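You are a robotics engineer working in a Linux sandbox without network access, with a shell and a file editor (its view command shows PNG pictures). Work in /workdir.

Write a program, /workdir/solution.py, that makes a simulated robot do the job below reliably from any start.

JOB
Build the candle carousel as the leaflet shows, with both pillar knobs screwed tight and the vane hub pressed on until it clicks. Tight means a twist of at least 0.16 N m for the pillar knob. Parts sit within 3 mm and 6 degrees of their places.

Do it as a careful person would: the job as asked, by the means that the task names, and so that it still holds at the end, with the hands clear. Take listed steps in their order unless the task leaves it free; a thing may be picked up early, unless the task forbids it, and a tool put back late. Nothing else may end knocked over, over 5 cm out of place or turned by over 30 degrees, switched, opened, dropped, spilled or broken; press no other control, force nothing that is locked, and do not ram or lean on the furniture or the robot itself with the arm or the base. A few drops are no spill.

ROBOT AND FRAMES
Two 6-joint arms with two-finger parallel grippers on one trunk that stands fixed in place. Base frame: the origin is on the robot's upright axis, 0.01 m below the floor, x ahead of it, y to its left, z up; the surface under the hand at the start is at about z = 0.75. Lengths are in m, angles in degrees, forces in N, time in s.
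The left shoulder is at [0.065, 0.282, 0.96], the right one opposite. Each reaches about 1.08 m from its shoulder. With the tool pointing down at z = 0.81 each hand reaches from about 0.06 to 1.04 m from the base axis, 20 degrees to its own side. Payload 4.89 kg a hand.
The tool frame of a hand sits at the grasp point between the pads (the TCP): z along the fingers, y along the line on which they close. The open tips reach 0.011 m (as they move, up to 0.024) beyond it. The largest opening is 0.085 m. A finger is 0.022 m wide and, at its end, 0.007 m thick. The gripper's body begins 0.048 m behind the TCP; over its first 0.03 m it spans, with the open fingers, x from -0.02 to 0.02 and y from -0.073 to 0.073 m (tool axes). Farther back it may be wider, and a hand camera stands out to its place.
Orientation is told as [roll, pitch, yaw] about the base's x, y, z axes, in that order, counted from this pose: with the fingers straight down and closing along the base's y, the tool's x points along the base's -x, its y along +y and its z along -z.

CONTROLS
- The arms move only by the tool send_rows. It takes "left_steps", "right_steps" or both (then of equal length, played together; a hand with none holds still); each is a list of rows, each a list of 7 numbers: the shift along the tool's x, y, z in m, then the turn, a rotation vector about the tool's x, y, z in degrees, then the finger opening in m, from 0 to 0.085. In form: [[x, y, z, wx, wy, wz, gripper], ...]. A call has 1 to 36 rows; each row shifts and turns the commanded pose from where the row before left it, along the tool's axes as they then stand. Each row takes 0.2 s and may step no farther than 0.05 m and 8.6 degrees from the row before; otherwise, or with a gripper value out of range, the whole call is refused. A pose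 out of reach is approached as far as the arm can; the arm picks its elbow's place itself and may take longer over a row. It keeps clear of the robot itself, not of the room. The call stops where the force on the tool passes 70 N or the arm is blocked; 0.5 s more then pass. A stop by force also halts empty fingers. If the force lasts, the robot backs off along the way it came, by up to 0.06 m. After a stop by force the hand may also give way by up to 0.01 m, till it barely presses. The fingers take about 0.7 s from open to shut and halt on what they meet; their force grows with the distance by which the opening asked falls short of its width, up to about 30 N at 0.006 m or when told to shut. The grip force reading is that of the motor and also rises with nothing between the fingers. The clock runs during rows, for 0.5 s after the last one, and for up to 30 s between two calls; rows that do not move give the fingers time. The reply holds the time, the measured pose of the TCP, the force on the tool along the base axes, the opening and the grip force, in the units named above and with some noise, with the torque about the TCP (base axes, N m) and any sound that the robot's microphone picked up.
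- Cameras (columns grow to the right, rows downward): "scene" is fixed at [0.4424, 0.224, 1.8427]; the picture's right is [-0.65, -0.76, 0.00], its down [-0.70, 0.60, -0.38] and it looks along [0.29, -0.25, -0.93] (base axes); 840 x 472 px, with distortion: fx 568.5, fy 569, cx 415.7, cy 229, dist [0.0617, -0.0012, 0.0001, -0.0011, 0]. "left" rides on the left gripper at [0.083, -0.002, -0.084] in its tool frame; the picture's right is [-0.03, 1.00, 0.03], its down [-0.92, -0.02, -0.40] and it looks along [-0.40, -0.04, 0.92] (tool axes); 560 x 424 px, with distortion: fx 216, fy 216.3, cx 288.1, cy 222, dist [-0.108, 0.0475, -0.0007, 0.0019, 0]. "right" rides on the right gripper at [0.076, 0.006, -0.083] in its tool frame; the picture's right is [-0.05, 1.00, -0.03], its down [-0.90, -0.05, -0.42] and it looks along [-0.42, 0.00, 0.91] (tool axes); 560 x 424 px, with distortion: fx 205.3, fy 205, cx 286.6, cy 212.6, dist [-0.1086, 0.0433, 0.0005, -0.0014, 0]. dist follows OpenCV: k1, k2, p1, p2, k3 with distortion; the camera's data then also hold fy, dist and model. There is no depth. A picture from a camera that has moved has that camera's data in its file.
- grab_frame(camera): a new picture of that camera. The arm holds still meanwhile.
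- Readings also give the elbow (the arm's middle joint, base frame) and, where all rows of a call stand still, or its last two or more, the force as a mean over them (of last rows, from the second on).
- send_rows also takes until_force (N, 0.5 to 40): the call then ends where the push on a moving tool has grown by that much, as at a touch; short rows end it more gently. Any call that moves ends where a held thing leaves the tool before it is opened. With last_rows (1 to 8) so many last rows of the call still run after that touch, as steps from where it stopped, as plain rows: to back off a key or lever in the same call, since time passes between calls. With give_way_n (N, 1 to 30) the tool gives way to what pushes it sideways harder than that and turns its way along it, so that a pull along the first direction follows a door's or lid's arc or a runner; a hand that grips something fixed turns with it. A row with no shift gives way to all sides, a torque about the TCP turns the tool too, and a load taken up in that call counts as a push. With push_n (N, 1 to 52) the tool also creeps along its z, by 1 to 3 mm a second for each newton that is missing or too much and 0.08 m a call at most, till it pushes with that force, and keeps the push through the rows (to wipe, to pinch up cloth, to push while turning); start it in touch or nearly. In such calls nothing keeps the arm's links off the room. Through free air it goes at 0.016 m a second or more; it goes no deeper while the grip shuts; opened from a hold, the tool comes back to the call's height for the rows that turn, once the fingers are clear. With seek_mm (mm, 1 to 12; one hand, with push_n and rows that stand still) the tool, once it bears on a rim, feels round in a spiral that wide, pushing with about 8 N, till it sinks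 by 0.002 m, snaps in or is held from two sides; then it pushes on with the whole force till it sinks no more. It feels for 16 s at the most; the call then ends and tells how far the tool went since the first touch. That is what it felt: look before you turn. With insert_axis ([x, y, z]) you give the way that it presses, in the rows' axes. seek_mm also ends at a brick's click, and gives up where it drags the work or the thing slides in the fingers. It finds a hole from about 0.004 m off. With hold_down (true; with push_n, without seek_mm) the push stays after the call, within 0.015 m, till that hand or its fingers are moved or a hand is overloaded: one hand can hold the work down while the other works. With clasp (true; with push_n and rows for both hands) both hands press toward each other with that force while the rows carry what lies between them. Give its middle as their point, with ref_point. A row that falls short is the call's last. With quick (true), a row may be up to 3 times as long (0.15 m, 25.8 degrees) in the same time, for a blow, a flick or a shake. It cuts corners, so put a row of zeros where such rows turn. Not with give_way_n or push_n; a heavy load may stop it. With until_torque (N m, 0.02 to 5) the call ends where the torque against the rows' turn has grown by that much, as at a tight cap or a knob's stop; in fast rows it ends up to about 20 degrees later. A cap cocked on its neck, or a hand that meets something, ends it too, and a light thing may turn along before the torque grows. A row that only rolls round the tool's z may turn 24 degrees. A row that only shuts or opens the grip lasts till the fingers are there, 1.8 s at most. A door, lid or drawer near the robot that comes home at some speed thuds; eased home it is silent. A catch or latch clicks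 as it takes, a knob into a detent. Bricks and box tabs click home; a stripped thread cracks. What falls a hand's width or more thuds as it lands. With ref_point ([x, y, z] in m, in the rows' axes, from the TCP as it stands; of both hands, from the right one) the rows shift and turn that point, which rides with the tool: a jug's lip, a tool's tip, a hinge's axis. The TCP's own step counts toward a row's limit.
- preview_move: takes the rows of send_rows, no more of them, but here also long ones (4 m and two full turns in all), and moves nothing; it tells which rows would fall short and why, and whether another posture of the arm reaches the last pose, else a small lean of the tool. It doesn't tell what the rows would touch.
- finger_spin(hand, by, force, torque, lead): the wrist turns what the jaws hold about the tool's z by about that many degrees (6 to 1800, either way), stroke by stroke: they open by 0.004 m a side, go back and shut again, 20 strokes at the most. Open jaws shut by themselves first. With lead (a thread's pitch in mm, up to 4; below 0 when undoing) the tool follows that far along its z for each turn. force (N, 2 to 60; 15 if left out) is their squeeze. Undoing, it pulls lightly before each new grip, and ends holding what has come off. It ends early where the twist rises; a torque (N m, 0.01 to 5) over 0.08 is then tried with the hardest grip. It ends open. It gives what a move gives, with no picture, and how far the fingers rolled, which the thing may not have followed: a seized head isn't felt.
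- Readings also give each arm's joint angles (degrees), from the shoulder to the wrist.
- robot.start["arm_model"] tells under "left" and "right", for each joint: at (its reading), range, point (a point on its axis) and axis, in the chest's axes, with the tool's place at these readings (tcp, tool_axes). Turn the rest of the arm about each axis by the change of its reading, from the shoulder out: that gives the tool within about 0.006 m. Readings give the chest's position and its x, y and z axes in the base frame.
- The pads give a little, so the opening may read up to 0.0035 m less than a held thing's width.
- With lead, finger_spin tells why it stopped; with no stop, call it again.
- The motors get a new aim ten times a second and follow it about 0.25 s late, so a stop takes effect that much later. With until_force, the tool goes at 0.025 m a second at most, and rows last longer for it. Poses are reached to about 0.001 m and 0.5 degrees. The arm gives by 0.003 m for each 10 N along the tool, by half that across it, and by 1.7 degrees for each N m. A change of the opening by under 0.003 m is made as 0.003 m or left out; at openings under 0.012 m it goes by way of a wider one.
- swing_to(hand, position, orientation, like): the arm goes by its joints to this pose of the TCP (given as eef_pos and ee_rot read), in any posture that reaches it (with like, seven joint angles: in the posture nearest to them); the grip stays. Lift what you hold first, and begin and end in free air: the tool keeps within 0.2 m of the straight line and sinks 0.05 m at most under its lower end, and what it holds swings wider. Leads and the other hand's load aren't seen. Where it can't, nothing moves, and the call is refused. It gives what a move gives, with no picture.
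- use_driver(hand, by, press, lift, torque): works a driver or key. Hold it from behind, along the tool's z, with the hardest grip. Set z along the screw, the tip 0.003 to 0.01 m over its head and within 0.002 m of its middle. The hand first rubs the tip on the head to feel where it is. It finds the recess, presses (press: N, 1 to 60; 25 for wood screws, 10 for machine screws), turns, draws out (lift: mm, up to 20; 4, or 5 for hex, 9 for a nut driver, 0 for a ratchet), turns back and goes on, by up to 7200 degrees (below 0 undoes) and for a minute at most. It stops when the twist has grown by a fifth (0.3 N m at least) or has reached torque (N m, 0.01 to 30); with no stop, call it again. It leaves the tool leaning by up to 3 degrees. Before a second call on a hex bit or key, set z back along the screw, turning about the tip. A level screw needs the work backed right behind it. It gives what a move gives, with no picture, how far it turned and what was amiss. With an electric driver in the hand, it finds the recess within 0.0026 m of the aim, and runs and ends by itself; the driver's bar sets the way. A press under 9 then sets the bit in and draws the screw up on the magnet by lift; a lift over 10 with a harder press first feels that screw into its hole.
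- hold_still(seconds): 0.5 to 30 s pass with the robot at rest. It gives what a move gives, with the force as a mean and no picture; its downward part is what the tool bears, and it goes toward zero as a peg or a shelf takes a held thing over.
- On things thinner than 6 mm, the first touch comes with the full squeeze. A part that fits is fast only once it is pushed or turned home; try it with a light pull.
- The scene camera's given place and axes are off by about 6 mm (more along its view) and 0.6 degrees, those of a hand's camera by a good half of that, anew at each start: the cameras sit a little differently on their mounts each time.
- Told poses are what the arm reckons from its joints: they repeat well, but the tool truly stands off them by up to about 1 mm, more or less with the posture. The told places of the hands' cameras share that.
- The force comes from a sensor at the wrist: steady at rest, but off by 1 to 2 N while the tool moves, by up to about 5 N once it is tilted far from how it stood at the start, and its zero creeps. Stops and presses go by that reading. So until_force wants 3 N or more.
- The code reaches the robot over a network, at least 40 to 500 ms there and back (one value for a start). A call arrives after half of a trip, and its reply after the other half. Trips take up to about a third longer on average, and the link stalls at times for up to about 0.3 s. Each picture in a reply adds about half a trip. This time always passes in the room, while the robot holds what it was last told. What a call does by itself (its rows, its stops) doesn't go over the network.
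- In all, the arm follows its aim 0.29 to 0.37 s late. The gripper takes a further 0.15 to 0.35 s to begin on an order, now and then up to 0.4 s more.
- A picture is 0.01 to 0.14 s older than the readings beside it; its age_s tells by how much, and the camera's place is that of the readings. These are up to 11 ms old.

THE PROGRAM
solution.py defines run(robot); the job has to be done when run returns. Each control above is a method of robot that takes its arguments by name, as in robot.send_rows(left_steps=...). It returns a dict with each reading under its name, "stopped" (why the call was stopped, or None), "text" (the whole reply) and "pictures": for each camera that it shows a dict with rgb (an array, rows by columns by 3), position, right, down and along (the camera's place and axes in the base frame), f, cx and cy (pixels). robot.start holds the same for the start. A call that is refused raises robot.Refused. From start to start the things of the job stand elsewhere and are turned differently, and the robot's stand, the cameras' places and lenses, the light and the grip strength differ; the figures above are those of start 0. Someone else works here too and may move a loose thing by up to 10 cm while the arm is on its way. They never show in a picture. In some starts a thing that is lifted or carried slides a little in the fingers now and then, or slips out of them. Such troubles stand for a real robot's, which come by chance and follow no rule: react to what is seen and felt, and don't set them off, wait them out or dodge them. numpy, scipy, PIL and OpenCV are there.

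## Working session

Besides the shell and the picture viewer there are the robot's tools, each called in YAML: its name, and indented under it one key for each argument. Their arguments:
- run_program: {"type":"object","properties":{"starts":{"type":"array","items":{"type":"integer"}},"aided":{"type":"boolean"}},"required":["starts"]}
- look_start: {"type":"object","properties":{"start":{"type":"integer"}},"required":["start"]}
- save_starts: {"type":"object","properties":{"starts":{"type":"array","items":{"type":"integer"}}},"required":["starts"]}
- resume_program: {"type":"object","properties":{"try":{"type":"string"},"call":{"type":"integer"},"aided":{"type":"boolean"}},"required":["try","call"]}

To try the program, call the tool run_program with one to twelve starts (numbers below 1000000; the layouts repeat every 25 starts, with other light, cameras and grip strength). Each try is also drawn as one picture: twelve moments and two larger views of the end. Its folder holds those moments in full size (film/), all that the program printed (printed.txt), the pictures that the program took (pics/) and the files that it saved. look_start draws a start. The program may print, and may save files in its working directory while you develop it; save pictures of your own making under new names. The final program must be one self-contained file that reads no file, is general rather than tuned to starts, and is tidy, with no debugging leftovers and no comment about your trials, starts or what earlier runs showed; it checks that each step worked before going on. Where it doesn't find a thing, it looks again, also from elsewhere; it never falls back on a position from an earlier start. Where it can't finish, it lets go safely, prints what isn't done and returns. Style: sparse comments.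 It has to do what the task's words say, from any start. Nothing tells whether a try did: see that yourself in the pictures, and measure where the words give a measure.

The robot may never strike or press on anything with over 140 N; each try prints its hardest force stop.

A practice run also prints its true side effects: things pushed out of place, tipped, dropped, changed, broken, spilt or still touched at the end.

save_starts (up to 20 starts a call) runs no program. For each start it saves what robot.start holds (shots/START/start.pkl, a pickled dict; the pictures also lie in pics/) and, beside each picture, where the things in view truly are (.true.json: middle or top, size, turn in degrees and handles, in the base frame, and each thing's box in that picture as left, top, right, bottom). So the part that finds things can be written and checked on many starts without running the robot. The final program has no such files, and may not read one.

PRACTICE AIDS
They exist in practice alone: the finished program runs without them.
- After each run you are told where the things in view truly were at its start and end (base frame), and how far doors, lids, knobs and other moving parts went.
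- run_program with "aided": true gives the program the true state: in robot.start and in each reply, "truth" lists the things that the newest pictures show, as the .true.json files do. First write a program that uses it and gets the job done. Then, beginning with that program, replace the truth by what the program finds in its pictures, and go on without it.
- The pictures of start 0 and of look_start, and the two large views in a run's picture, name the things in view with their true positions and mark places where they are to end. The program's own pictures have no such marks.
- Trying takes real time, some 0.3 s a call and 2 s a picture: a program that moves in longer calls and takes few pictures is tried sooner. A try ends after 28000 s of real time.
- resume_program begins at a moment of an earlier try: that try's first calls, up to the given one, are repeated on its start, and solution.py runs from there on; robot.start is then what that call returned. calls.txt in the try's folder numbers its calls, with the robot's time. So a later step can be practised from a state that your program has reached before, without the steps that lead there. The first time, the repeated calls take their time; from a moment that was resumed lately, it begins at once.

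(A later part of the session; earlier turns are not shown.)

```bash
cd /workdir && cat dev/lib.py dev/tflip.py dev/x6.py dev/instr.py dev/mk.sh dev/lg.sh dev/odd.sh dev/ed.py
```

```text
import os; os.environ['OPENBLAS_NUM_THREADS']='1'
import glob,pickle,sys,time,json
for f in sorted(glob.glob('/workdir/src/*.py')): exec(compile(open(f).read(),f,'exec'))
np.set_printoptions(precision=4,suppress=True,linewidth=200)
hand_shape=lambda g,l:Hand(g,l).shape
class Mnt:
    def __init__(s,fix=None): s.fix=np.eye(4) if fix is None else fix
def pview(f,mounts):
    c=pickle.load(open(f,'rb')); T=frame(c['tool'][0]); T[:3,:3]=c['tool'][1]
    v=View(c,mounts[c['hand']]); v.blockers=[(hand_shape(c['g'],inverse(T)@v.told),T)]; v.name=f.split('/')[-1]; v.hand=c['hand']; v.tool=T; return v
def asdict(v):
    P=v.pose; return dict(rgb=v.rgb,position=P[:3,3],right=P[:3,0],down=P[:3,1],along=P[:3,2],f=v.focal[0],fy=v.focal[1],cx=v.centre[0],cy=v.centre[1],dist=v.dist)
def overlay(v,things,others=(),size=420,pad=12,found=False,box=None):
    uv=np.vstack([v.project(apply(t.pose,t.shape.points)) for t in things]); lo,hi=np.maximum(uv.min(0)-pad,0),np.minimum(uv.max(0)+pad,v.size)
    if box is not None: lo,hi=np.array(box[:2]),np.array(box[2:])
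    k=size/max((hi-lo).max(),10); c=(lo+hi)/2; M=np.array([[k,0,size/2-k*c[0]],[0,k,size/2-k*c[1]]])
    im=cv2.warpAffine(v.rgb,M,(size,size),flags=cv2.INTER_CUBIC)[:,:,::-1].copy()
    for t in things:
        o=Outline(t,v,others)
        if len(o.points)<4: continue
        for p in o.pixels()@M[:,:2].T+M[:,2]: cv2.circle(im,(int(p[0]*16),int(p[1]*16)),10,(255,255,0),-1,cv2.LINE_AA,4)
    cv2.putText(im,getattr(v,'name',''),(2,12),0,.4,(0,255,0)); return im
def grid(ims,cols,out='/workdir/tmp/a.png'):
    ims=list(ims)
    while len(ims)%cols: ims.append(ims[0]*0)
    cv2.imwrite(out,np.vstack([np.hstack(ims[i:i+cols]) for i in range(0,len(ims),cols)]))
from ortho import truth
import re
NAMES={'carousel base':'base','fir tree':'tree','cream tealight':'tealight'}
def survey(n):
    M={h:Mnt() for h in('right','left')}; V=[]
    for i,c in enumerate(pickle.load(open(f'/workdir/data/s{n}.pkl','rb'))):
        v=View(c,M[c['hand']]); v.blockers=[(hand_shape(c['g'],inverse(c['tool'])@v.told),c['tool'])]; v.name=f'{n}:{i}'; v.tool=c['tool']; V.append(v)
    return M,V
SV=sorted(int(re.findall(r'\d+',f)[-1]) for f in glob.glob('/workdir/data/s*.pkl'))
def eul(p): return Rotation.from_matrix(p[:3,:3]).as_euler('xyz',degrees=True).round(1)
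def world(n):
    M,V=survey(n); w=pickle.load(open(f'/workdir/data/w{n}.pkl','rb')); S=Scene(); S.height=w['z']; S.things=[Thing(k,p) for k,p in w['things']]
    for h in M: M[h].fix=w['fix'][h]; balance(M[h],[v for v in V if v.mount is M[h]],S.height)
    return M,V,S
_s=open('/workdir/dev/instr.py').read(); exec(_s[_s.index('TN = '):_s.index('def overlay')]); exec(_s[_s.index('def dump'):_s.index('def wrap_')])
exec(_s[_s.index('def overlay'):_s.index('def dump')].replace('def overlay','def ovl'))
def saved(run,*ns,cls=None):
    raw=[pickle.load(open(f'/workdir/runs/{run}/v/{n}.pkl','rb')) for n in ns]; B=load(raw[-1][2],None,cls); V=[]
    for pic,side,_ in raw:
        pic['rgb']=cv2.imdecode(pic['rgb'],1); a=B.arms[side=='left']; a.picture=lambda:pic; v=B.look(a); v.raw=pic; V.append(v); del a.picture
    return B,V
def ck(run,n,cls=None): return load(pickle.load(open(f'/workdir/runs/{run}/ck/{n}.pkl','rb')),None,cls)
def show(a,p): return f'{(p[:3,3]*1e3).round()} {eul(p@DOWN).round()} q{(a.joints(p,False)/DEG).round()}'
exec(open('/workdir/dev/lib.py').read())
class Stop(Exception): pass
class D(Builder):
    def pick(s,m):
        t=m.thing; print('   pick',m.arm.side,eul(t.pose@m.take@DOWN).round(),'w%.1f'%(m.grasp.width/MM),'askew%.0f'%(gap(m.take,m.hold)[1]/DEG),'cost%.1f'%m.cost,'->',(m.goal[:3,3]*1e3).round(),eul(m.goal).round(),eul(m.goal@m.hold@DOWN).round(),'%.0fs'%(time.time()-s.t0),flush=True)
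        if m.goal[2,3]>s.scene.height+.1: raise Stop
        r=eul(m.goal); rest=LYING['vane'][0 if -50<r[0]<0 else 1 if -120<r[0]<0 else 3]
        t.pose=frame((*m.goal[:2,3],s.scene.height),Z*r[2]*DEG)@rest
    def turn_rotor(s,r,a): r.local=r.local@frame(turn=Z*a)
for roll,pitch,xy,yaw in eval(sys.argv[1]):
    B=ck('045_start120',1031,D); t=[t for t in B.scene.all('vane') if not t.parent][0]; t.lost=False; t.sunk=.018
    t.pose=frame((*xy,B.scene.height),Z*yaw*DEG)@resting('vane',roll,pitch) if xy else frame((.6343,.1781,.7451),Rotation.from_euler('xyz',[159.4,-13.1,-47.7],degrees=True).as_rotvec())
    print(roll,xy,yaw)
    try:
        for k in range(7): B.t0=time.time(); B.advance('vane')
    except Stop: pass
    except Unfinished as e: print('   ',e,'%.0fs'%(time.time()-B.t0))

LEAFLET[:] = ['turntable', 'tree', 'snowman', 'pillar', 'crossbar', 'knob', 'hub']
DROPS = {'tree', 'snowman', 'pillar', 'crossbar', 'knob', 'hub'}; PLAN = []
_mount = Builder.mount
def _m(s, arm, g):
    if arm.held.kind in DROPS: DROPS.discard(arm.held.kind); PLAN[:] = [random.uniform(1, 11)]
    try: _mount(s, arm, g)
    finally: PLAN.clear()
Builder.mount = _m
_follow = Arm.follow
def _f(s, poses, **o):
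    if PLAN and s.held and not o:
        k = int(PLAN[0]); PLAN[0] -= len(poses)
        if k < len(poses):
            PLAN.clear(); k and _follow(s, poses[:k]); log('DROP', s.held.kind, s.held.place / MM)
            t = s.let_go(); t.lost = True; s.set_grip(s.opening + 12 * MM); s.set_grip(0); raise Trouble(f'the {t.kind} was let fall')
    return _follow(s, poses, **o)
Arm.follow = _f
Builder.tighten = lambda s, arm: None
KNOB_TRAVEL = 0
Builder.inspect = lambda s: True
_build = Builder.build
def _b(s):
    try: _build(s)
    except Unfinished as e:
        k = s.to_do()[0]; print('FAILED', k, e)
        if k not in ('tree', 'snowman', 'knob') or s.holder(): raise
        LEAFLET.remove(k); s.scene.things = [t for t in s.scene.things if t.parent or t.kind != k]; s.survey = lambda: None; _b(s)
Builder.build = _b


# ======== dev instrumentation
import os, pickle, time, glob, traceback, builtins
np.set_printoptions(precision=1, suppress=True, linewidth=200)
class Rec:
    def __init__(s, r): s.r, s.start, s.Refused, s.n, s.last, s.truth = r, r.start, r.Refused, 0, r.start, []
    def __getattr__(s, name):
        def call(**k):
            s.n += 1; rep = getattr(s.r, name)(**k)
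            if 'right_eef_pos' in rep: s.last = rep
            if name == 'grab_frame':
                s.truth = rep.get('truth') or []; rep['pictures'][k['camera']]['n'] = s.n; rep['pictures'][k['camera']]['truth'] = s.truth
            else:
                h = k.get('hand') or ('left' if 'left_steps' in k else 'right'); F = np.array(rep[h + '_wrist_force'])
                snd = [l for l in rep['text'].split('\n') if 'heard' in l]
                if rep['stopped'] or snd or norm(F) > 7 or name != 'send_rows':
                    log('   ', name[:4], h[0], {a: b for a, b in k.items() if 'steps' not in a}, 'F', F, 'g%.1f z%.1f' % (rep[h + '_opening'] / MM, rep[h + '_eef_pos'][2] / MM), (rep['stopped'] or '')[:130], snd or '')
            return rep
        return call
def log(*a):
    with open('log.txt', 'a') as f: builtins.print('%d %.0fs' % (R_.n, R_.last['t']), *a, file=f)
SAID = collections.Counter()
def print(*a):
    log('##', *a); SAID[a[0]] += 1
    if not a[0].startswith(('Trying', 'Looking')): builtins.print(*a)
    if SAID[a[0]] > 9: raise RuntimeError('looping')
def eul(p): return Rotation.from_matrix(p[:3, :3]).as_euler('xyz', degrees=True)
TN = {'base': 'carousel base', 'tree': 'fir tree', 'tealight': 'tealight', 'knob': 'knob', 'hub': 'hub'}
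def terr(t, truth):
    if isinstance(truth, dict): truth = truth.get('things', [])
    c = [x for x in truth if x['name'].endswith(TN.get(t.kind, t.kind))]
    mid = apply(t.pose, Z * .078) if t.kind == 'base' else t.middle
    if not c: return '-'
    x = min(c, key=lambda x: norm(mid - x['centre'])); return f"err{(mid - x['centre']) / MM} tilt {lean(t.pose) / DEG:.1f}/{x['tilt']}"
def overlay(v, things, others, focus, size=380):
    uv = v.project(apply(focus.pose, focus.shape.points)); lo, hi = np.maximum(uv.min(0) - 25, 0), np.minimum(uv.max(0) + 25, v.size)
    k = size / max((hi - lo).max(), 10); c = (lo + hi) / 2; M = np.array([[k, 0, size / 2 - k * c[0]], [0, k, size / 2 - k * c[1]]])
    im = cv2.warpAffine(v.rgb, M, (size, size), flags=cv2.INTER_CUBIC)[:, :, ::-1].copy()
    for t in things:
        o = Outline(t, v, others)
        if len(o.points) > 3:
            for p in o.pixels() @ M[:, :2].T + M[:, 2]: cv2.circle(im, (int(p[0] * 16), int(p[1] * 16)), 12, (255, 255, 0) if t is focus else (255, 0, 255), -1, cv2.LINE_AA, 4)
    cv2.putText(im, f'{v.raw["n"]} {v.mount.side} {focus.kind}', (2, 12), 0, .45, (0, 255, 0)); return im
def dump(B):
    T = B.scene.things; ref = lambda p: None if p is None else ('t', T.index(p)) if isinstance(p, Thing) else ('a', B.arms.index(p))
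    return dict(B={k: v for k, v in vars(B).items() if k not in ('robot', 'scene', 'arms', 'main', 'survey')}, main=ref(getattr(B, 'main', None)), z=B.scene.height,
        T=[dict(vars(t), shape=None, parent=ref(t.parent)) for t in T],
        A=[dict({k: v for k, v in vars(a).items() if k not in ('robot', 'hands')}, held=ref(a.held), grasp=vars(a.grasp) if getattr(a, 'grasp', None) else None) for a in B.arms])
def load(d, robot, cls=None):
    B = object.__new__(cls or Builder); vars(B).update(d['B']); B.robot = robot
    T = [object.__new__(Thing) for _ in d['T']]; B.arms = [object.__new__(Arm) for _ in d['A']]; B.scene = Scene(d['z'], T)
    ref = lambda r: r and (T if r[0] == 't' else B.arms)[r[1]]; B.main = ref(d['main'])
    for t, e in zip(T, d['T']): vars(t).update(vars(Thing(e['kind'], None))); vars(t).update(e, shape=SHAPES[e['kind']], parent=ref(e['parent']))
    for a, e in zip(B.arms, d['A']):
        g = None
        if e['grasp']: g = object.__new__(Grasp); vars(g).update(e['grasp'])
        vars(a).update(e, robot=robot, hands={}, held=ref(e['held']), grasp=g)
    return B
def wrap_(cls, name):
    def deco(f):
        old = getattr(cls, name); setattr(cls, name, lambda s, *a, **k: f(old, s, *a, **k))
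    return deco
def instrument():
    @wrap_(View, '__init__')
    def _(old, s, pic, *a): old(s, pic, *a); s.raw = pic
    @wrap_(Worker, 'look')
    def _(old, s, arm):
        v = old(s, arm); pickle.dump((dict(v.raw, rgb=cv2.imencode('.png', v.rgb)[1]), arm.side, dump(s)), open(f'v/{v.raw["n"]}.pkl', 'wb')); return v
    @wrap_(Worker, 'find_lost')
    def _(old, s):
        pickle.dump(dump(s), open(f'ck/{R_.n}.pkl', 'wb')); L = R_.last
        with open('ck/index.txt', 'a') as f: builtins.print(R_.n, L['t'], *L['right_eef_pos'], *L['left_eef_pos'], file=f)
        log('-- ck cpu%.0f' % time.process_time()); lost = [t for t in s.scene.things if t.lost]; old(s)
        for t in lost: log('found', t.kind, t.place / MM, eul(t.pose), terr(t, R_.truth))
    @wrap_(Worker, 'confirm')
    def _(old, s, t, views):
        p = t.place.copy(); r = old(s, t, views)
        log('  confirm', t.kind, r, '%.2f' % rating(t, views, s.scene.things), 'moved', (t.place - p) / MM, terr(t, R_.truth))
        cv2.imwrite(f'ov/{R_.n:04d}_c_{t.kind}.jpg', overlay(views[-1], [t], s.scene.things, t)); return r
    @wrap_(Worker, 'pick')
    def _(old, s, m):
        log('PICK', m.thing.kind, m.arm.side, m.thing.place / MM, 'tool', eul(m.thing.pose @ m.take @ DOWN), 'cost %.1f' % m.cost, 'final' * m.grasp.final, 'askew%.0f' % (gap(m.take, m.hold)[1] / DEG) * (m.thing.kind == 'vane')); old(s, m)
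    @wrap_(Arm, 'trim')
    def _(old, s, p, q): n = R_.n; old(s, p, q); log('    trim', R_.n - n, (apply(s.pose, p) - q) / MM, 'drift', (s.pose - s.aim)[:3, 3] / MM)
    @wrap_(Arm, 'set_grip')
    def _(old, s, o): old(s, o); o not in (0, 34 * MM) or log('  opening %.1f' % (s.opening / MM), 'force', R_.last[s.side + '_grasp_force'])
    @wrap_(Worker, 'set_down')
    def _(old, s, arm, g): log('SET', arm.held.kind, g[:3, 3] / MM); old(s, arm, g)
    @wrap_(Worker, 'feel_table')
    def _(old, s): h = old(s); log('table seen %.4f felt %.4f' % (s.scene.height, h)); return h
    @wrap_(Builder, 'turn_rotor')
    def _(old, s, r, a): log('TURN', r.kind, round(a / DEG)); old(s, r, a)
    @wrap_(Builder, 'mount')
    def _(old, s, arm, g): log('MOUNT', arm.held.kind, 'tool', eul(g @ inverse(arm.held.local) @ DOWN)); old(s, arm, g)
    @wrap_(Worker, 'release')
    def _(old, s, arm): log('  release at', (arm.held.place - Z * s.scene.height) / MM, 'F', arm.force, 'g%.1f' % (arm.opening / MM), R_.last[arm.side + '_grasp_force']); return old(s, arm)
    @wrap_(Builder, 'measure')
    def _(old, s, views, bearers, thing=None, *a):
        return old(s, views, bearers, thing, *a) if INLOC else told(old, s, views, bearers, thing, *a)
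    @wrap_(Builder, 'locate')
    def _(old, s, *a):
        INLOC.append(1)
        try: told(old, s, *a)
        finally: INLOC.pop()
    INLOC = []
    def told(old, s, views, bearers, thing=None, *a):
        parts = [*bearers] + [thing] * bool(thing); before = [p.local for p in parts]; r0 = old(s, views, bearers, thing, *a); r = r0 or [agreement(p, views, s.scene.things) for p in parts]
        truth = [x for v in views for x in (v.raw['truth'].get('things', []) if isinstance(v.raw['truth'], dict) else v.raw['truth'])]
        log('  m%d' % len(views), ' | '.join(f'{p.kind} {sc:.2f} d{(p.local - b)[:3, 3] / MM} r{turn_of(p.local @ inverse(b)) / DEG} {terr(p, truth)}' for p, b, sc in zip(parts, before, r)))
        cv2.imwrite(f'ov/{R_.n:04d}_m_{parts[-1].kind}.jpg', np.hstack([overlay(v, parts, s.scene.things, parts[-1]) for v in views])); return r0
run_ = run
def run(robot):
    global R_, Builder
    R_ = Rec(robot); instrument()
    for d in ('ck', 'ov', 'v'): os.makedirs(d, exist_ok=True)
    S = robot.start
    if S['t'] > 1:
        key = np.array([S['t'] / 3000, *S['right_eef_pos'], *S['left_eef_pos']]); c = []
        for f in glob.glob('/workdir/runs/*/ck/index.txt'):
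            for l in open(f):
                n, *x = map(float, l.split()); x[0] /= 3000; c.append((norm(key - x), f.replace('index.txt', '%d.pkl' % n), int(n)))
        e, f, R_.n = min(c); log('resume', f, e); B = load(pickle.load(open(f, 'rb')), R_); B.survey = lambda: None
        cls = Builder; cls.__new__ = lambda *a: B; cls.__init__ = lambda *a: None
    try: run_(R_)
    except Exception: log(traceback.format_exc()); builtins.print(traceback.format_exc().split('\n')[-2])
    builtins.print(*[f'{k[14:-1]} x{n};' for k, n in SAID.items() if k.startswith('Trying')])
    import resource; log('END cpu%.0f mem%.0f' % (time.process_time(), resource.getrusage(0).ru_maxrss / 1e3))
#!/bin/sh
cd /workdir; cat src/*.py dev/instr.py > solution.py; python3 -c "import ast;ast.parse(open('solution.py').read())"
#!/bin/sh
# lg.sh run from to
awk -v a=${2:-0} -v b=${3:-99999} '$1+0>=a && $1+0<=b || $1+0==0' /workdir/runs/$1/log.txt | grep -v -e '-- ck' | sed -E "s/ +/ /g; s/\[ /[/g; s/ \]/]/g; s/stopped in row ([0-9]+) \([a-z]+ hand\): the force on the tool changed.*/STOP\1/; s/'until_force': /uf/; s/\{'push_n[^}]*\}/SEEK/; s/\{'hand[^}]*\}//; s/; the commanded pose.*//; s/, 'give_way_n': / gw/; s/-0\.( |\])/0\1/g; s/([0-9])\.( |\])/\1\2/g; s/tilt 0.0\/0//g; s/err\[[^]]*[0-9]{2}[^]]*\]( tilt [0-9.\/]*)?//g; s/([ [-])0\./\1./g; s/^([0-9]+) [0-9]+s/\1/; s/r\[0 0 (-?\.[0-4]|0)\]//g; s/ +/ /g"
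#!/bin/sh
for r in "$@"; do echo "== $r"; sh /workdir/dev/lg.sh $r | awk '/MOUNT/{k=$3;m=0} /^[0-9]+ m[12]/{m++; if(m==6) print $1,"many looks",k} /##|False|SEEK|thud|found|left the tool/{print; next} /send/{if(match($0,/F \[[^]]*\]/)){split(substr($0,RSTART+3,RLENGTH-4),f," "); if(f[1]^2+f[2]^2+f[3]^2>200 && k!="hub") print k,$0}}' | cut -c1-130; done
def sub(p,*pairs):
    import glob; p=glob.glob('/workdir/'+p+'*')[0]; s=open(p).read()
    for x in pairs:
        if len(x)==3:
            assert s.count(x[0])==1,(p,x[0],s.count(x[0])); a=s.index(x[0]); b=s.index(x[1],a+1) if x[1] else len(s); s=s[:a]+x[2]+s[b:]
        else:
            assert s.count(x[0])==1,(p,x[0],s.count(x[0])); s=s.replace(*x)
    open(p,'w').write(s)
```

```bash
cd /workdir && cat src/06_arm.py; for r in runs/047_*; do echo == $r; grep -E "DROP|found|FAILED|Stopped" $r/log.txt | cut -c1-130; done
```

```text
# -------------------------------------------------------------------- arms

DOWN = frame(turn=Y * math.pi)
SHOULDER = np.array([0.06, -0.42, 0.96])
UPPER, FORE, OFFSET, WRIST, HAND = 0.425, 0.392, 0.134, 0.1, 0.242
LIMITS = np.radians([[-80, -60, 14, -50, 20, -168], [80, 100, 150, 250, 142, 168]])
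WIDE = 0.085
ARM_BALLS = 32


def tool_pose(place, yaw=0.0, tilt=0.0, roll=0.0):
    """Fingers down, then tilted forward (away from the camera) and turned about the vertical."""
    return frame(place, Z * yaw) @ frame(turn=-Y * tilt) @ frame(turn=X * roll) @ DOWN


def between(a, b, share):
    turn = turn_of(b @ inverse(a)) * share
    return shifted(turned(a, turn, a[:3, 3]), (b[:3, 3] - a[:3, 3]) * share)


def gap(a, b):
    return norm(a[:3, 3] - b[:3, 3]), norm(turn_of(b @ inverse(a)))


def line(a, b, step, turn=7 * DEG):
    distance, angle = gap(a, b)
    count = max(1, math.ceil(distance / step), math.ceil(angle / turn))
    return [between(a, b, (k + 1) / count) for k in range(count)]


class Arm:
    """One arm: its kinematics (the left mirrors the right), its readings and the pose it was last told."""

    def __init__(self, robot, side):
        self.robot, self.side = robot, side
        self.mirror = np.array([1, 1 if side == "right" else -1, 1])
        self.root = SHOULDER * self.mirror
        self.rest = tool_pose(np.array([0.55, -0.45, 1.05]) * self.mirror)
        self.clicks, self.misses, self.grasp, self.hold = 0, 0, None, None
        self.read(robot.start)
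        self.aim, self.grip, self.held = self.pose, min(self.opening, WIDE), None
        self.fix = np.eye(4)
        self.bracket = inverse(self.pose) @ View(self.picture(), self).told
        self.hands = {}

    @property
    def lens(self):
        return self.bracket @ self.fix

    @property
    def gripping(self):
        return self.opening > max(2.5 * MM, self.grip + MM)

    def hand(self, opening):
        key = round(opening / MM)
        if key not in self.hands:
            self.hands[key] = Hand(key * MM, self.bracket)
        return self.hands[key]

    def read(self, reply):
        roll, pitch, yaw = np.radians(reply[self.side + "_ee_rot"])
        self.pose = tool_pose(reply[self.side + "_eef_pos"], yaw, -pitch, roll)
        self.force = np.array(reply[self.side + "_wrist_force"])
        self.opening, self.stopped = reply[self.side + "_opening"], reply["stopped"]
        self.clicks += bool(re.search("heard:.*(snap|click)", reply["text"]))

    def picture(self):
        return self.robot.grab_frame(camera=self.side)["pictures"][self.side]

    def joints(self, pose, strict=True):
        """The six joint angles for a tool pose, or None where it is out of reach."""
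        x, _, z, place = pose[:3].T * self.mirror
        wx, wy, wz = place - SHOULDER - HAND * z
        if strict and math.hypot(wx, wy) < 0.3:
            return None
        pan = math.atan2(wy, wx) - math.asin(OFFSET / math.hypot(wx, wy))
        c, s = math.cos(pan), math.sin(pan)
        out, across = c * z[0] + s * z[1], c * z[1] - s * z[0]
        slope = math.atan2(out, -z[2])
        u, v = c * wx + s * wy - WRIST * math.cos(slope), wz - WRIST * math.sin(slope)
        cosine = min(1, (u * u + v * v - UPPER ** 2 - FORE ** 2) / (2 * UPPER * FORE))
        elbow = math.acos(cosine)
        lift = math.atan2(u, v) - math.atan2(FORE * math.sin(elbow), UPPER + FORE * cosine)
        link = np.array([c * math.cos(slope), s * math.cos(slope), math.sin(slope)])
        roll = math.atan2(link @ (pose[:3, 1] * self.mirror) * self.mirror[1], -link @ x)
        angles = np.array([pan, lift, elbow, lift + elbow + slope, math.acos(np.clip(across, -1, 1)), roll])
        return angles if not strict or ((angles > LIMITS[0]) & (angles < LIMITS[1])).all() else None

    def forward(self, angles):
        """The tool pose at these joint angles, and the links as balls (x, y, z, radius)."""
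        pan, lift, elbow, pitch, bend, roll = angles
        out, side = polar(1, pan), polar(1, pan + math.pi / 2)
        slope = pitch - lift - elbow
        link = math.cos(slope) * out + math.sin(slope) * Z
        under = math.sin(slope) * out - math.cos(slope) * Z
        knee = SHOULDER + UPPER * (math.sin(lift) * out + math.cos(lift) * Z)
        end = knee + FORE * (math.sin(lift + elbow) * out + math.cos(lift + elbow) * Z)
        cross = end + OFFSET * side
        wrist = cross + WRIST * link
        z = math.cos(bend) * side + math.sin(bend) * under
        flank = math.sin(bend) * side - math.cos(bend) * under
        x = math.sin(roll) * flank - math.cos(roll) * link
        y = math.cos(roll) * flank + math.sin(roll) * link
        pose = np.eye(4)
        pose[:3] = (np.array([x, y * self.mirror[1], z, wrist + HAND * z]) * self.mirror).T
        limbs = ((SHOULDER + OFFSET * side, knee + OFFSET * side, 0.065, 6), (knee, knee + 0.15 * side, 0.07, 3),
                 (knee, end, 0.05, 8), (end - 0.025 * side, cross, 0.05, 5),
                 (cross - 0.03 * link, wrist, 0.05, 4), (wrist - 0.03 * z, wrist + 0.09 * z, 0.048, 5))
        starts, ends, radii, counts = zip(*limbs)
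        shares = np.array([[k / (count - 1)] for count in counts for k in range(count)])
        centres = np.repeat(starts, counts, 0) * (1 - shares) + np.repeat(ends, counts, 0) * shares
        return pose, np.column_stack([centres * self.mirror, np.repeat(radii, counts)])

    def body(self, pose):
        """Balls round the links, the camera, the hand and what it holds."""
        parts = [(self.lens[:3, 3], 0.035), (-Z * 0.08, 0.08), (-Z * 0.015, 0.03 + self.opening / 2)]
        if self.held:
            parts.append((apply(self.held.local, self.held.shape.middle), self.held.shape.radius))
        links = self.forward(self.joints(pose, strict=False))[1]
        return np.vstack([links] + [[*apply(pose, centre), radius] for centre, radius in parts])

    def effort(self, pose):
        turns = self.joints(pose, strict=False) - self.joints(self.aim, strict=False)
        return 0.2 * math.sqrt(abs(turns) @ (3, 2, 1, 1, 1, 1))

    def glide(self, start, end, step=0.04, turn=8.3 * DEG):
        """Poses on the way that is straight in the joints' angles."""
        a, b = self.joints(start, strict=False), self.joints(end, strict=False)
        count = len(line(start, end, step, turn))
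        while True:
            poses = [self.forward(a + (b - a) * k / count)[0] for k in range(1, count)] + [end]
            excess = np.max([np.divide(gap(p, q), (step, turn)) for p, q in zip([start] + poses, poses)])
            if excess <= 1:
                return poses
            count = math.ceil(count * excess)

    def follow(self, poses, **options):
        """Sends one row for each pose. Returns whether the arm went through without a stop."""
        for first in range(0, len(poses), 36):
            chunk = [self.aim] + poses[first:first + 36]
            steps = [inverse(a) @ b for a, b in zip(chunk, chunk[1:])]
            rows = [[*step[:3, 3].tolist(), *np.degrees(turn_of(step)).tolist(), float(self.grip)] for step in steps]
            self.read(self.robot.send_rows(**{self.side + "_steps": rows}, **options))
            self.aim = chunk[-1]
            if set(options) - {"until_force"} or self.stopped and "on the row's line" not in self.stopped:
                self.aim = self.pose
            elif self.stopped:
                way = chunk[-1][:3, 3] - chunk[0][:3, 3]
                share = (self.pose[:3, 3] - chunk[0][:3, 3]) @ way / (way @ way + 1e-9)
                self.aim = between(chunk[0], chunk[-1], np.clip(share, 0, 1))
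            if self.held and not self.gripping:
                thing = self.let_go()
                thing.lost = True
                raise Trouble(f"the {thing.kind} slipped out of the fingers")
            if self.stopped:
                return False
        return True

    def move(self, pose, step=0.02, **options):
        return self.follow(line(self.aim, pose, step), **options)

    def shift(self, by, step=0.02, **options):
        return self.move(shifted(self.aim, by), step, **options)

        self.grip = min(opening, WIDE)
        if not self.follow([self.aim] * 2):
            self.follow([self.aim] * 4)

    def settle(self):
        """The pads centre what they hold: it can only slide and turn between them."""
        pad = frame(self.grasp.pad)
        slide = inverse(pad) @ self.held.local @ self.hold @ pad
        self.held.local = pad @ frame(slide[:3, 3] * (1, 0, 1), turn_of(slide) * Y) @ inverse(self.hold @ pad)

    def pinches(self, thing):
        between_pads = block((-9, 0, 9), [0], range(-30, 0, 4)) * MM + Z * tip_reach(self.opening)
        return thing.shape.contains(apply(inverse(thing.local), between_pads), MM).any()

    def pads(self):
        """Axes between the pads, with z the way in which a held thing would sag."""
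        return frame(self.grasp.pad, Y * math.atan2(-self.pose[2, 0], -self.pose[2, 2]))

    def seek(self):
        self.follow([self.aim] * 2, push_n=8, seek_mm=3, insert_axis=(-self.aim[2, :3]).tolist())

    def spin(self, **order):
        self.read(self.robot.finger_spin(hand=self.side, **order))
        self.aim = self.pose

    def let_go(self):
        thing, self.held = self.held, None
        thing.attach(None)
        return thing

    def trim(self, point, place):
        """Brings a point of the tool to a place. Turning about the wrist is finer than shifting."""
        for _ in range(3):
            miss = place - apply(self.pose, point)
            if norm(miss * (1, 1, 0.4)) < 0.38 * MM:
                break
            wrist = apply(self.aim, -Z * HAND)
            lever = apply(self.aim, point) - wrist
            turn, share = np.cross(lever, miss) / (lever @ lever), lever @ miss / (lever @ lever)
            self.move(shifted(turned(self.aim, turn, wrist), share * lever))
== runs/047_start126
120 222s DROP tree [ 894.8 -223.5  935.7]
131 241s found tree [ 894.8 -222.1  758.6] [0. 0. 0.] err[-0.2  0.9 -1.4] tilt 0.0/0
227 402s DROP snowman [ 970.3 -283.6  955.3]
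236 418s found snowman [ 980.6 -342.   747.8] [ 6.5 86.1 -7.9] err[-1.4  0.6 -0.2] tilt 86.2/86
236 418s ## FAILED snowman there is no way to grip the snowman
249 445s DROP pillar [ 896.2 -382.8  820.9]
261 466s found pillar [ 901.5 -383.9  749.6] [0. 0. 0.] err[ 0.5  1.1 -0.4] tilt 0.0/0
348 625s DROP crossbar [730.8 -79.5 936. ]
360 645s found crossbar [731.3 -81.3 737.4] [ 0.   0.  94.3] err[-0.7  0.7 -0.6] tilt 0.0/0
423 744s DROP knob [ 790.8 -336.2  937.3]
434 764s found knob [ 790.4 -335.4  737.7] [0. 0. 0.] -
503 869s DROP hub [ 838.4 -472.5  910.2]
514 888s found hub [ 837.5 -471.4  738.1] [  0.    0.  -21.9] -
== runs/047_start128
142 243s DROP tree [775.   -4.6 938.5]
195 338s ## FAILED tree a tree is nowhere to be seen
207 357s DROP snowman [ 854.8 -381.2  790.1]
224 383s found snowman [ 854.6 -382.7  739.4] [0. 0. 0.] err[ 0.6 -0.7  0.4] tilt 0.0/0
263 452s found snowman [ 741.6 -277.4  749.5] [-78.1  81.2 117.4] err[ 0.8 -0.5 -0.5] tilt 88.2/88
263 452s ## FAILED snowman there is no way to grip the snowman
278 482s DROP pillar [ 947.6 -131.6  852. ]
293 501s found pillar [ 805.2 -160.3  750.4] [-90.8  62.1 -57.6] err[ 0.1 -0.7  0.1] tilt 90.4/90
325 557s ## FAILED pillar there is no way to grip the pillar
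325 557s ## Stopped, as there is no way to grip the pillar. Not done: pillar, crossbar, knob, hub.
== runs/047_start129
107 199s found turntable [897.1 -76.9 755.2] [ -4.1  43.8 170.4] err[0.4 0.6 0.1] tilt 44.0/44
160 295s DROP tree [755.3  51.6 794.9]
176 323s found tree [755.3  49.8 742.6] [0. 0. 0.] err[ 0.3 -0.2  0.6] tilt 0.0/0
271 483s DROP snowman [972.7  -2.2 923.5]
283 505s found snowman [1107.1 -138.2  754.1] [-81.2  86.7  45.4] err[ 0.2 -0.1 -0.6] tilt 89.5/87
283 505s ## FAILED snowman there is no way to grip the snowman
298 532s DROP pillar [900.8  70.5 816. ]
348 632s found pillar [623.8 554.9 752.5] [ -60.5   79.  -121.1] err[-0.5  0.5  3.7] tilt 84.6/90
402 734s found vane [541.  437.8 774.1] [-22.7  21.3   7.8] err[ 0.5 -0.2 -0.3] tilt 30.8/31
431 785s found pillar [679.9 457.8 753.9] [-90.4  89.1  29.7] err[-0.2  0.2 -0.1] tilt 90.0/90
431 785s ## FAILED pillar there is no way to grip the pillar
431 785s ## Stopped, as there is no way to grip the pillar. Not done: pillar, crossbar, knob, hub.
== runs/047_start132
88 154s DROP tree [ 645.2 -379.   909.4]
102 172s found tree [ 664.1 -399.4  762.1] [-155.2   80.5  138. ] err[-0.3  1.3 -0.4] tilt 98.6/98
130 218s ## FAILED tree there is no way to grip the tree
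156 267s DROP snowman [ 612.  -417.8  976.5]
167 286s found snowman [ 600.9 -584.1  759.4] [-78.7  83.2 -20.9] err[-0.1  0.3  1.1] tilt 88.7/88
167 286s ## FAILED snowman there is no way to grip the snowman
179 306s DROP pillar [ 765.1 -459.7  826.4]
191 324s found pillar [ 766.7 -458.7  760.5] [0. 0. 0.] err[-0.3  0.3  1.5] tilt 0.0/0
293 490s DROP crossbar [ 671.6 -224.7 1016.3]
304 506s found crossbar [ 647.1 -253.9  748.2] [ 0.   0.  72.4] err[0.1 0.1 1.2] tilt 0.0/0
359 580s found vane [ 740.1 -220.2  754.1] [ -73.8   -5.  -116.2] err[-0.7  0.3 -0.1] tilt 73.9/77
371 600s DROP knob [ 762.5 -426.2  909. ]
385 621s found knob [ 762.9 -427.1  748.4] [0. 0. 0.] -
463 726s DROP hub [ 629.9 -709.1  869.9]
475 746s found hub [ 630.1 -708.6  748.2] [ 0.   0.  -2.2] -
== runs/047_start137
95 167s DROP tree [ 654.7 -486.6  941.6]
109 189s found tree [ 654.5 -485.9  741.2] [0. 0. 0.] err[-0.5  0.1  0.2] tilt 0.0/0
234 438s DROP snowman [ 787.3 -401.5  920.9]
248 459s found snowman [ 785.1 -415.7  751.9] [ 82.3  74.  -14.3] err[0.6 0.5 0. ] tilt 87.9/88
248 459s ## FAILED snowman there is no way to grip the snowman
265 487s DROP pillar [ 839.9 -141.6  957.2]
278 508s found pillar [ 854.  -164.6  778.4] [-151.4   81.9  133.4] err[-0.1  0.6  0.4] tilt 97.1/97
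364 639s DROP crossbar [ 647.2 -156.9  941.1]
375 656s found crossbar [ 728.6 -183.6  758.3] [-18.2  -9.2  87.6] err[ 0.6  0.6 -0.1] tilt 20.3/20
420 728s DROP knob [ 759.5 -388.5  890.5]
432 745s found knob [ 758.9 -388.   741.4] [0. 0. 0.] -
529 869s DROP hub [ 755.7 -294.9  915.4]
541 890s found hub [ 756.6 -293.5  757.2] [ -0.   -0.5 -16. ] -
== runs/047_start139
127 233s DROP tree [ 874.4 -105.7  938.6]
139 251s found tree [954.   64.3 753.4] [-158.7   82.   173.1] err[1.2 0.1 1.6] tilt 97.4/98
172 308s ## FAILED tree there is no way to grip the tree
200 365s DROP snowman [ 731.6 -345.8  825.2]
212 387s found snowman [ 731.  -358.7  749.4] [-75.2  80.  169.2] err[0.2 0.2 0.7] tilt 87.5/88
212 387s ## FAILED snowman there is no way to grip the snowman
226 420s DROP pillar [ 927.5 -269.5  911.7]
237 438s found pillar [ 819.2 -203.6  749.4] [65.8 73.  35.2] err[0.6 0.3 1.1] tilt 83.1/97
326 595s DROP crossbar [641.9 -52.9 923.5]
381 707s ## FAILED crossbar a crossbar is nowhere to be seen
381 707s ## Stopped, as a crossbar is nowhere to be seen. Not done: crossbar, knob, hub.
```

```bash
cd /workdir && cp -r src bak/src_e && sh dev/lg.sh 047_start139 312 336 | cut -c1-170; cat dev/pics.py; ls runs/047_start139/v | tr '\n' ' ' | tail -c 400; python3 dev/pics.py 047_start139 $(ls runs/047_start139/v | sed 's/.pkl//' | sort -n | awk '$1>312 && $1<340' | tr '\n' ' ')
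```

```text
314 confirm crossbar True .95 moved [-.5 .7 0] err[.7 .3 1] 
317 confirm crossbar True .92 moved [0 -.2 0] err[.7 .1 1] 
322 trim 3 [0 -.4 .5] drift [.7 -.7 -.3]
323 opening 24.0 force 33.0
324 MOUNT crossbar tool [0 -12 -56.5]
326 DROP crossbar [641.9 -52.9 923.5]
327 send r {} F [-.8 -.8 1.5] g36.4 z950.6 ['heard: thud']
328 send r {} F [-1.2 -.9 1.8] g0.0 z950.6 ['heard: thud, thud']
328 opening .0 force 24.2
328 ## Trying again: the crossbar was let fall.
328 ## Looking for the crossbar.
import sys,pickle,cv2,numpy as np
r=sys.argv[1]; ims=[]
for n in sys.argv[2:]:
    if '_' in n: r=n; continue
    pic,side,_=pickle.load(open(f'/workdir/runs/{r}/v/{n}.pkl','rb')); im=cv2.imdecode(pic['rgb'],1)[:,:,::-1].copy(); cv2.putText(im,f'{n} {side}',(2,12),0,.45,(0,255,0)); ims.append(im)
c=min(3,len(ims))
while len(ims)%c: ims.append(ims[0]*0)
cv2.imwrite('/workdir/tmp/a.png',np.vstack([np.hstack(ims[i:i+c]) for i in range(0,len(ims),c)]))
.pkl 27.pkl 274.pkl 275.pkl 280.pkl 283.pkl 29.pkl 293.pkl 294.pkl 299.pkl 300.pkl 31.pkl 310.pkl 311.pkl 314.pkl 317.pkl 33.pkl 332.pkl 337.pkl 340.pkl 343.pkl 345.pkl 347.pkl 349.pkl 35.pkl 351.pkl 353.pkl 355.pkl 359.pkl 361.pkl 363.pkl 366.pkl 368.pkl 37.pkl 370.pkl 372.pkl 374.pkl 376.pkl 378.pkl 380.pkl 48.pkl 51.pkl 6.pkl 63.pkl 68.pkl 71.pkl 8.pkl 84.pkl 85.pkl 90.pkl 91.pkl 98.pkl 99.pkl 
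```

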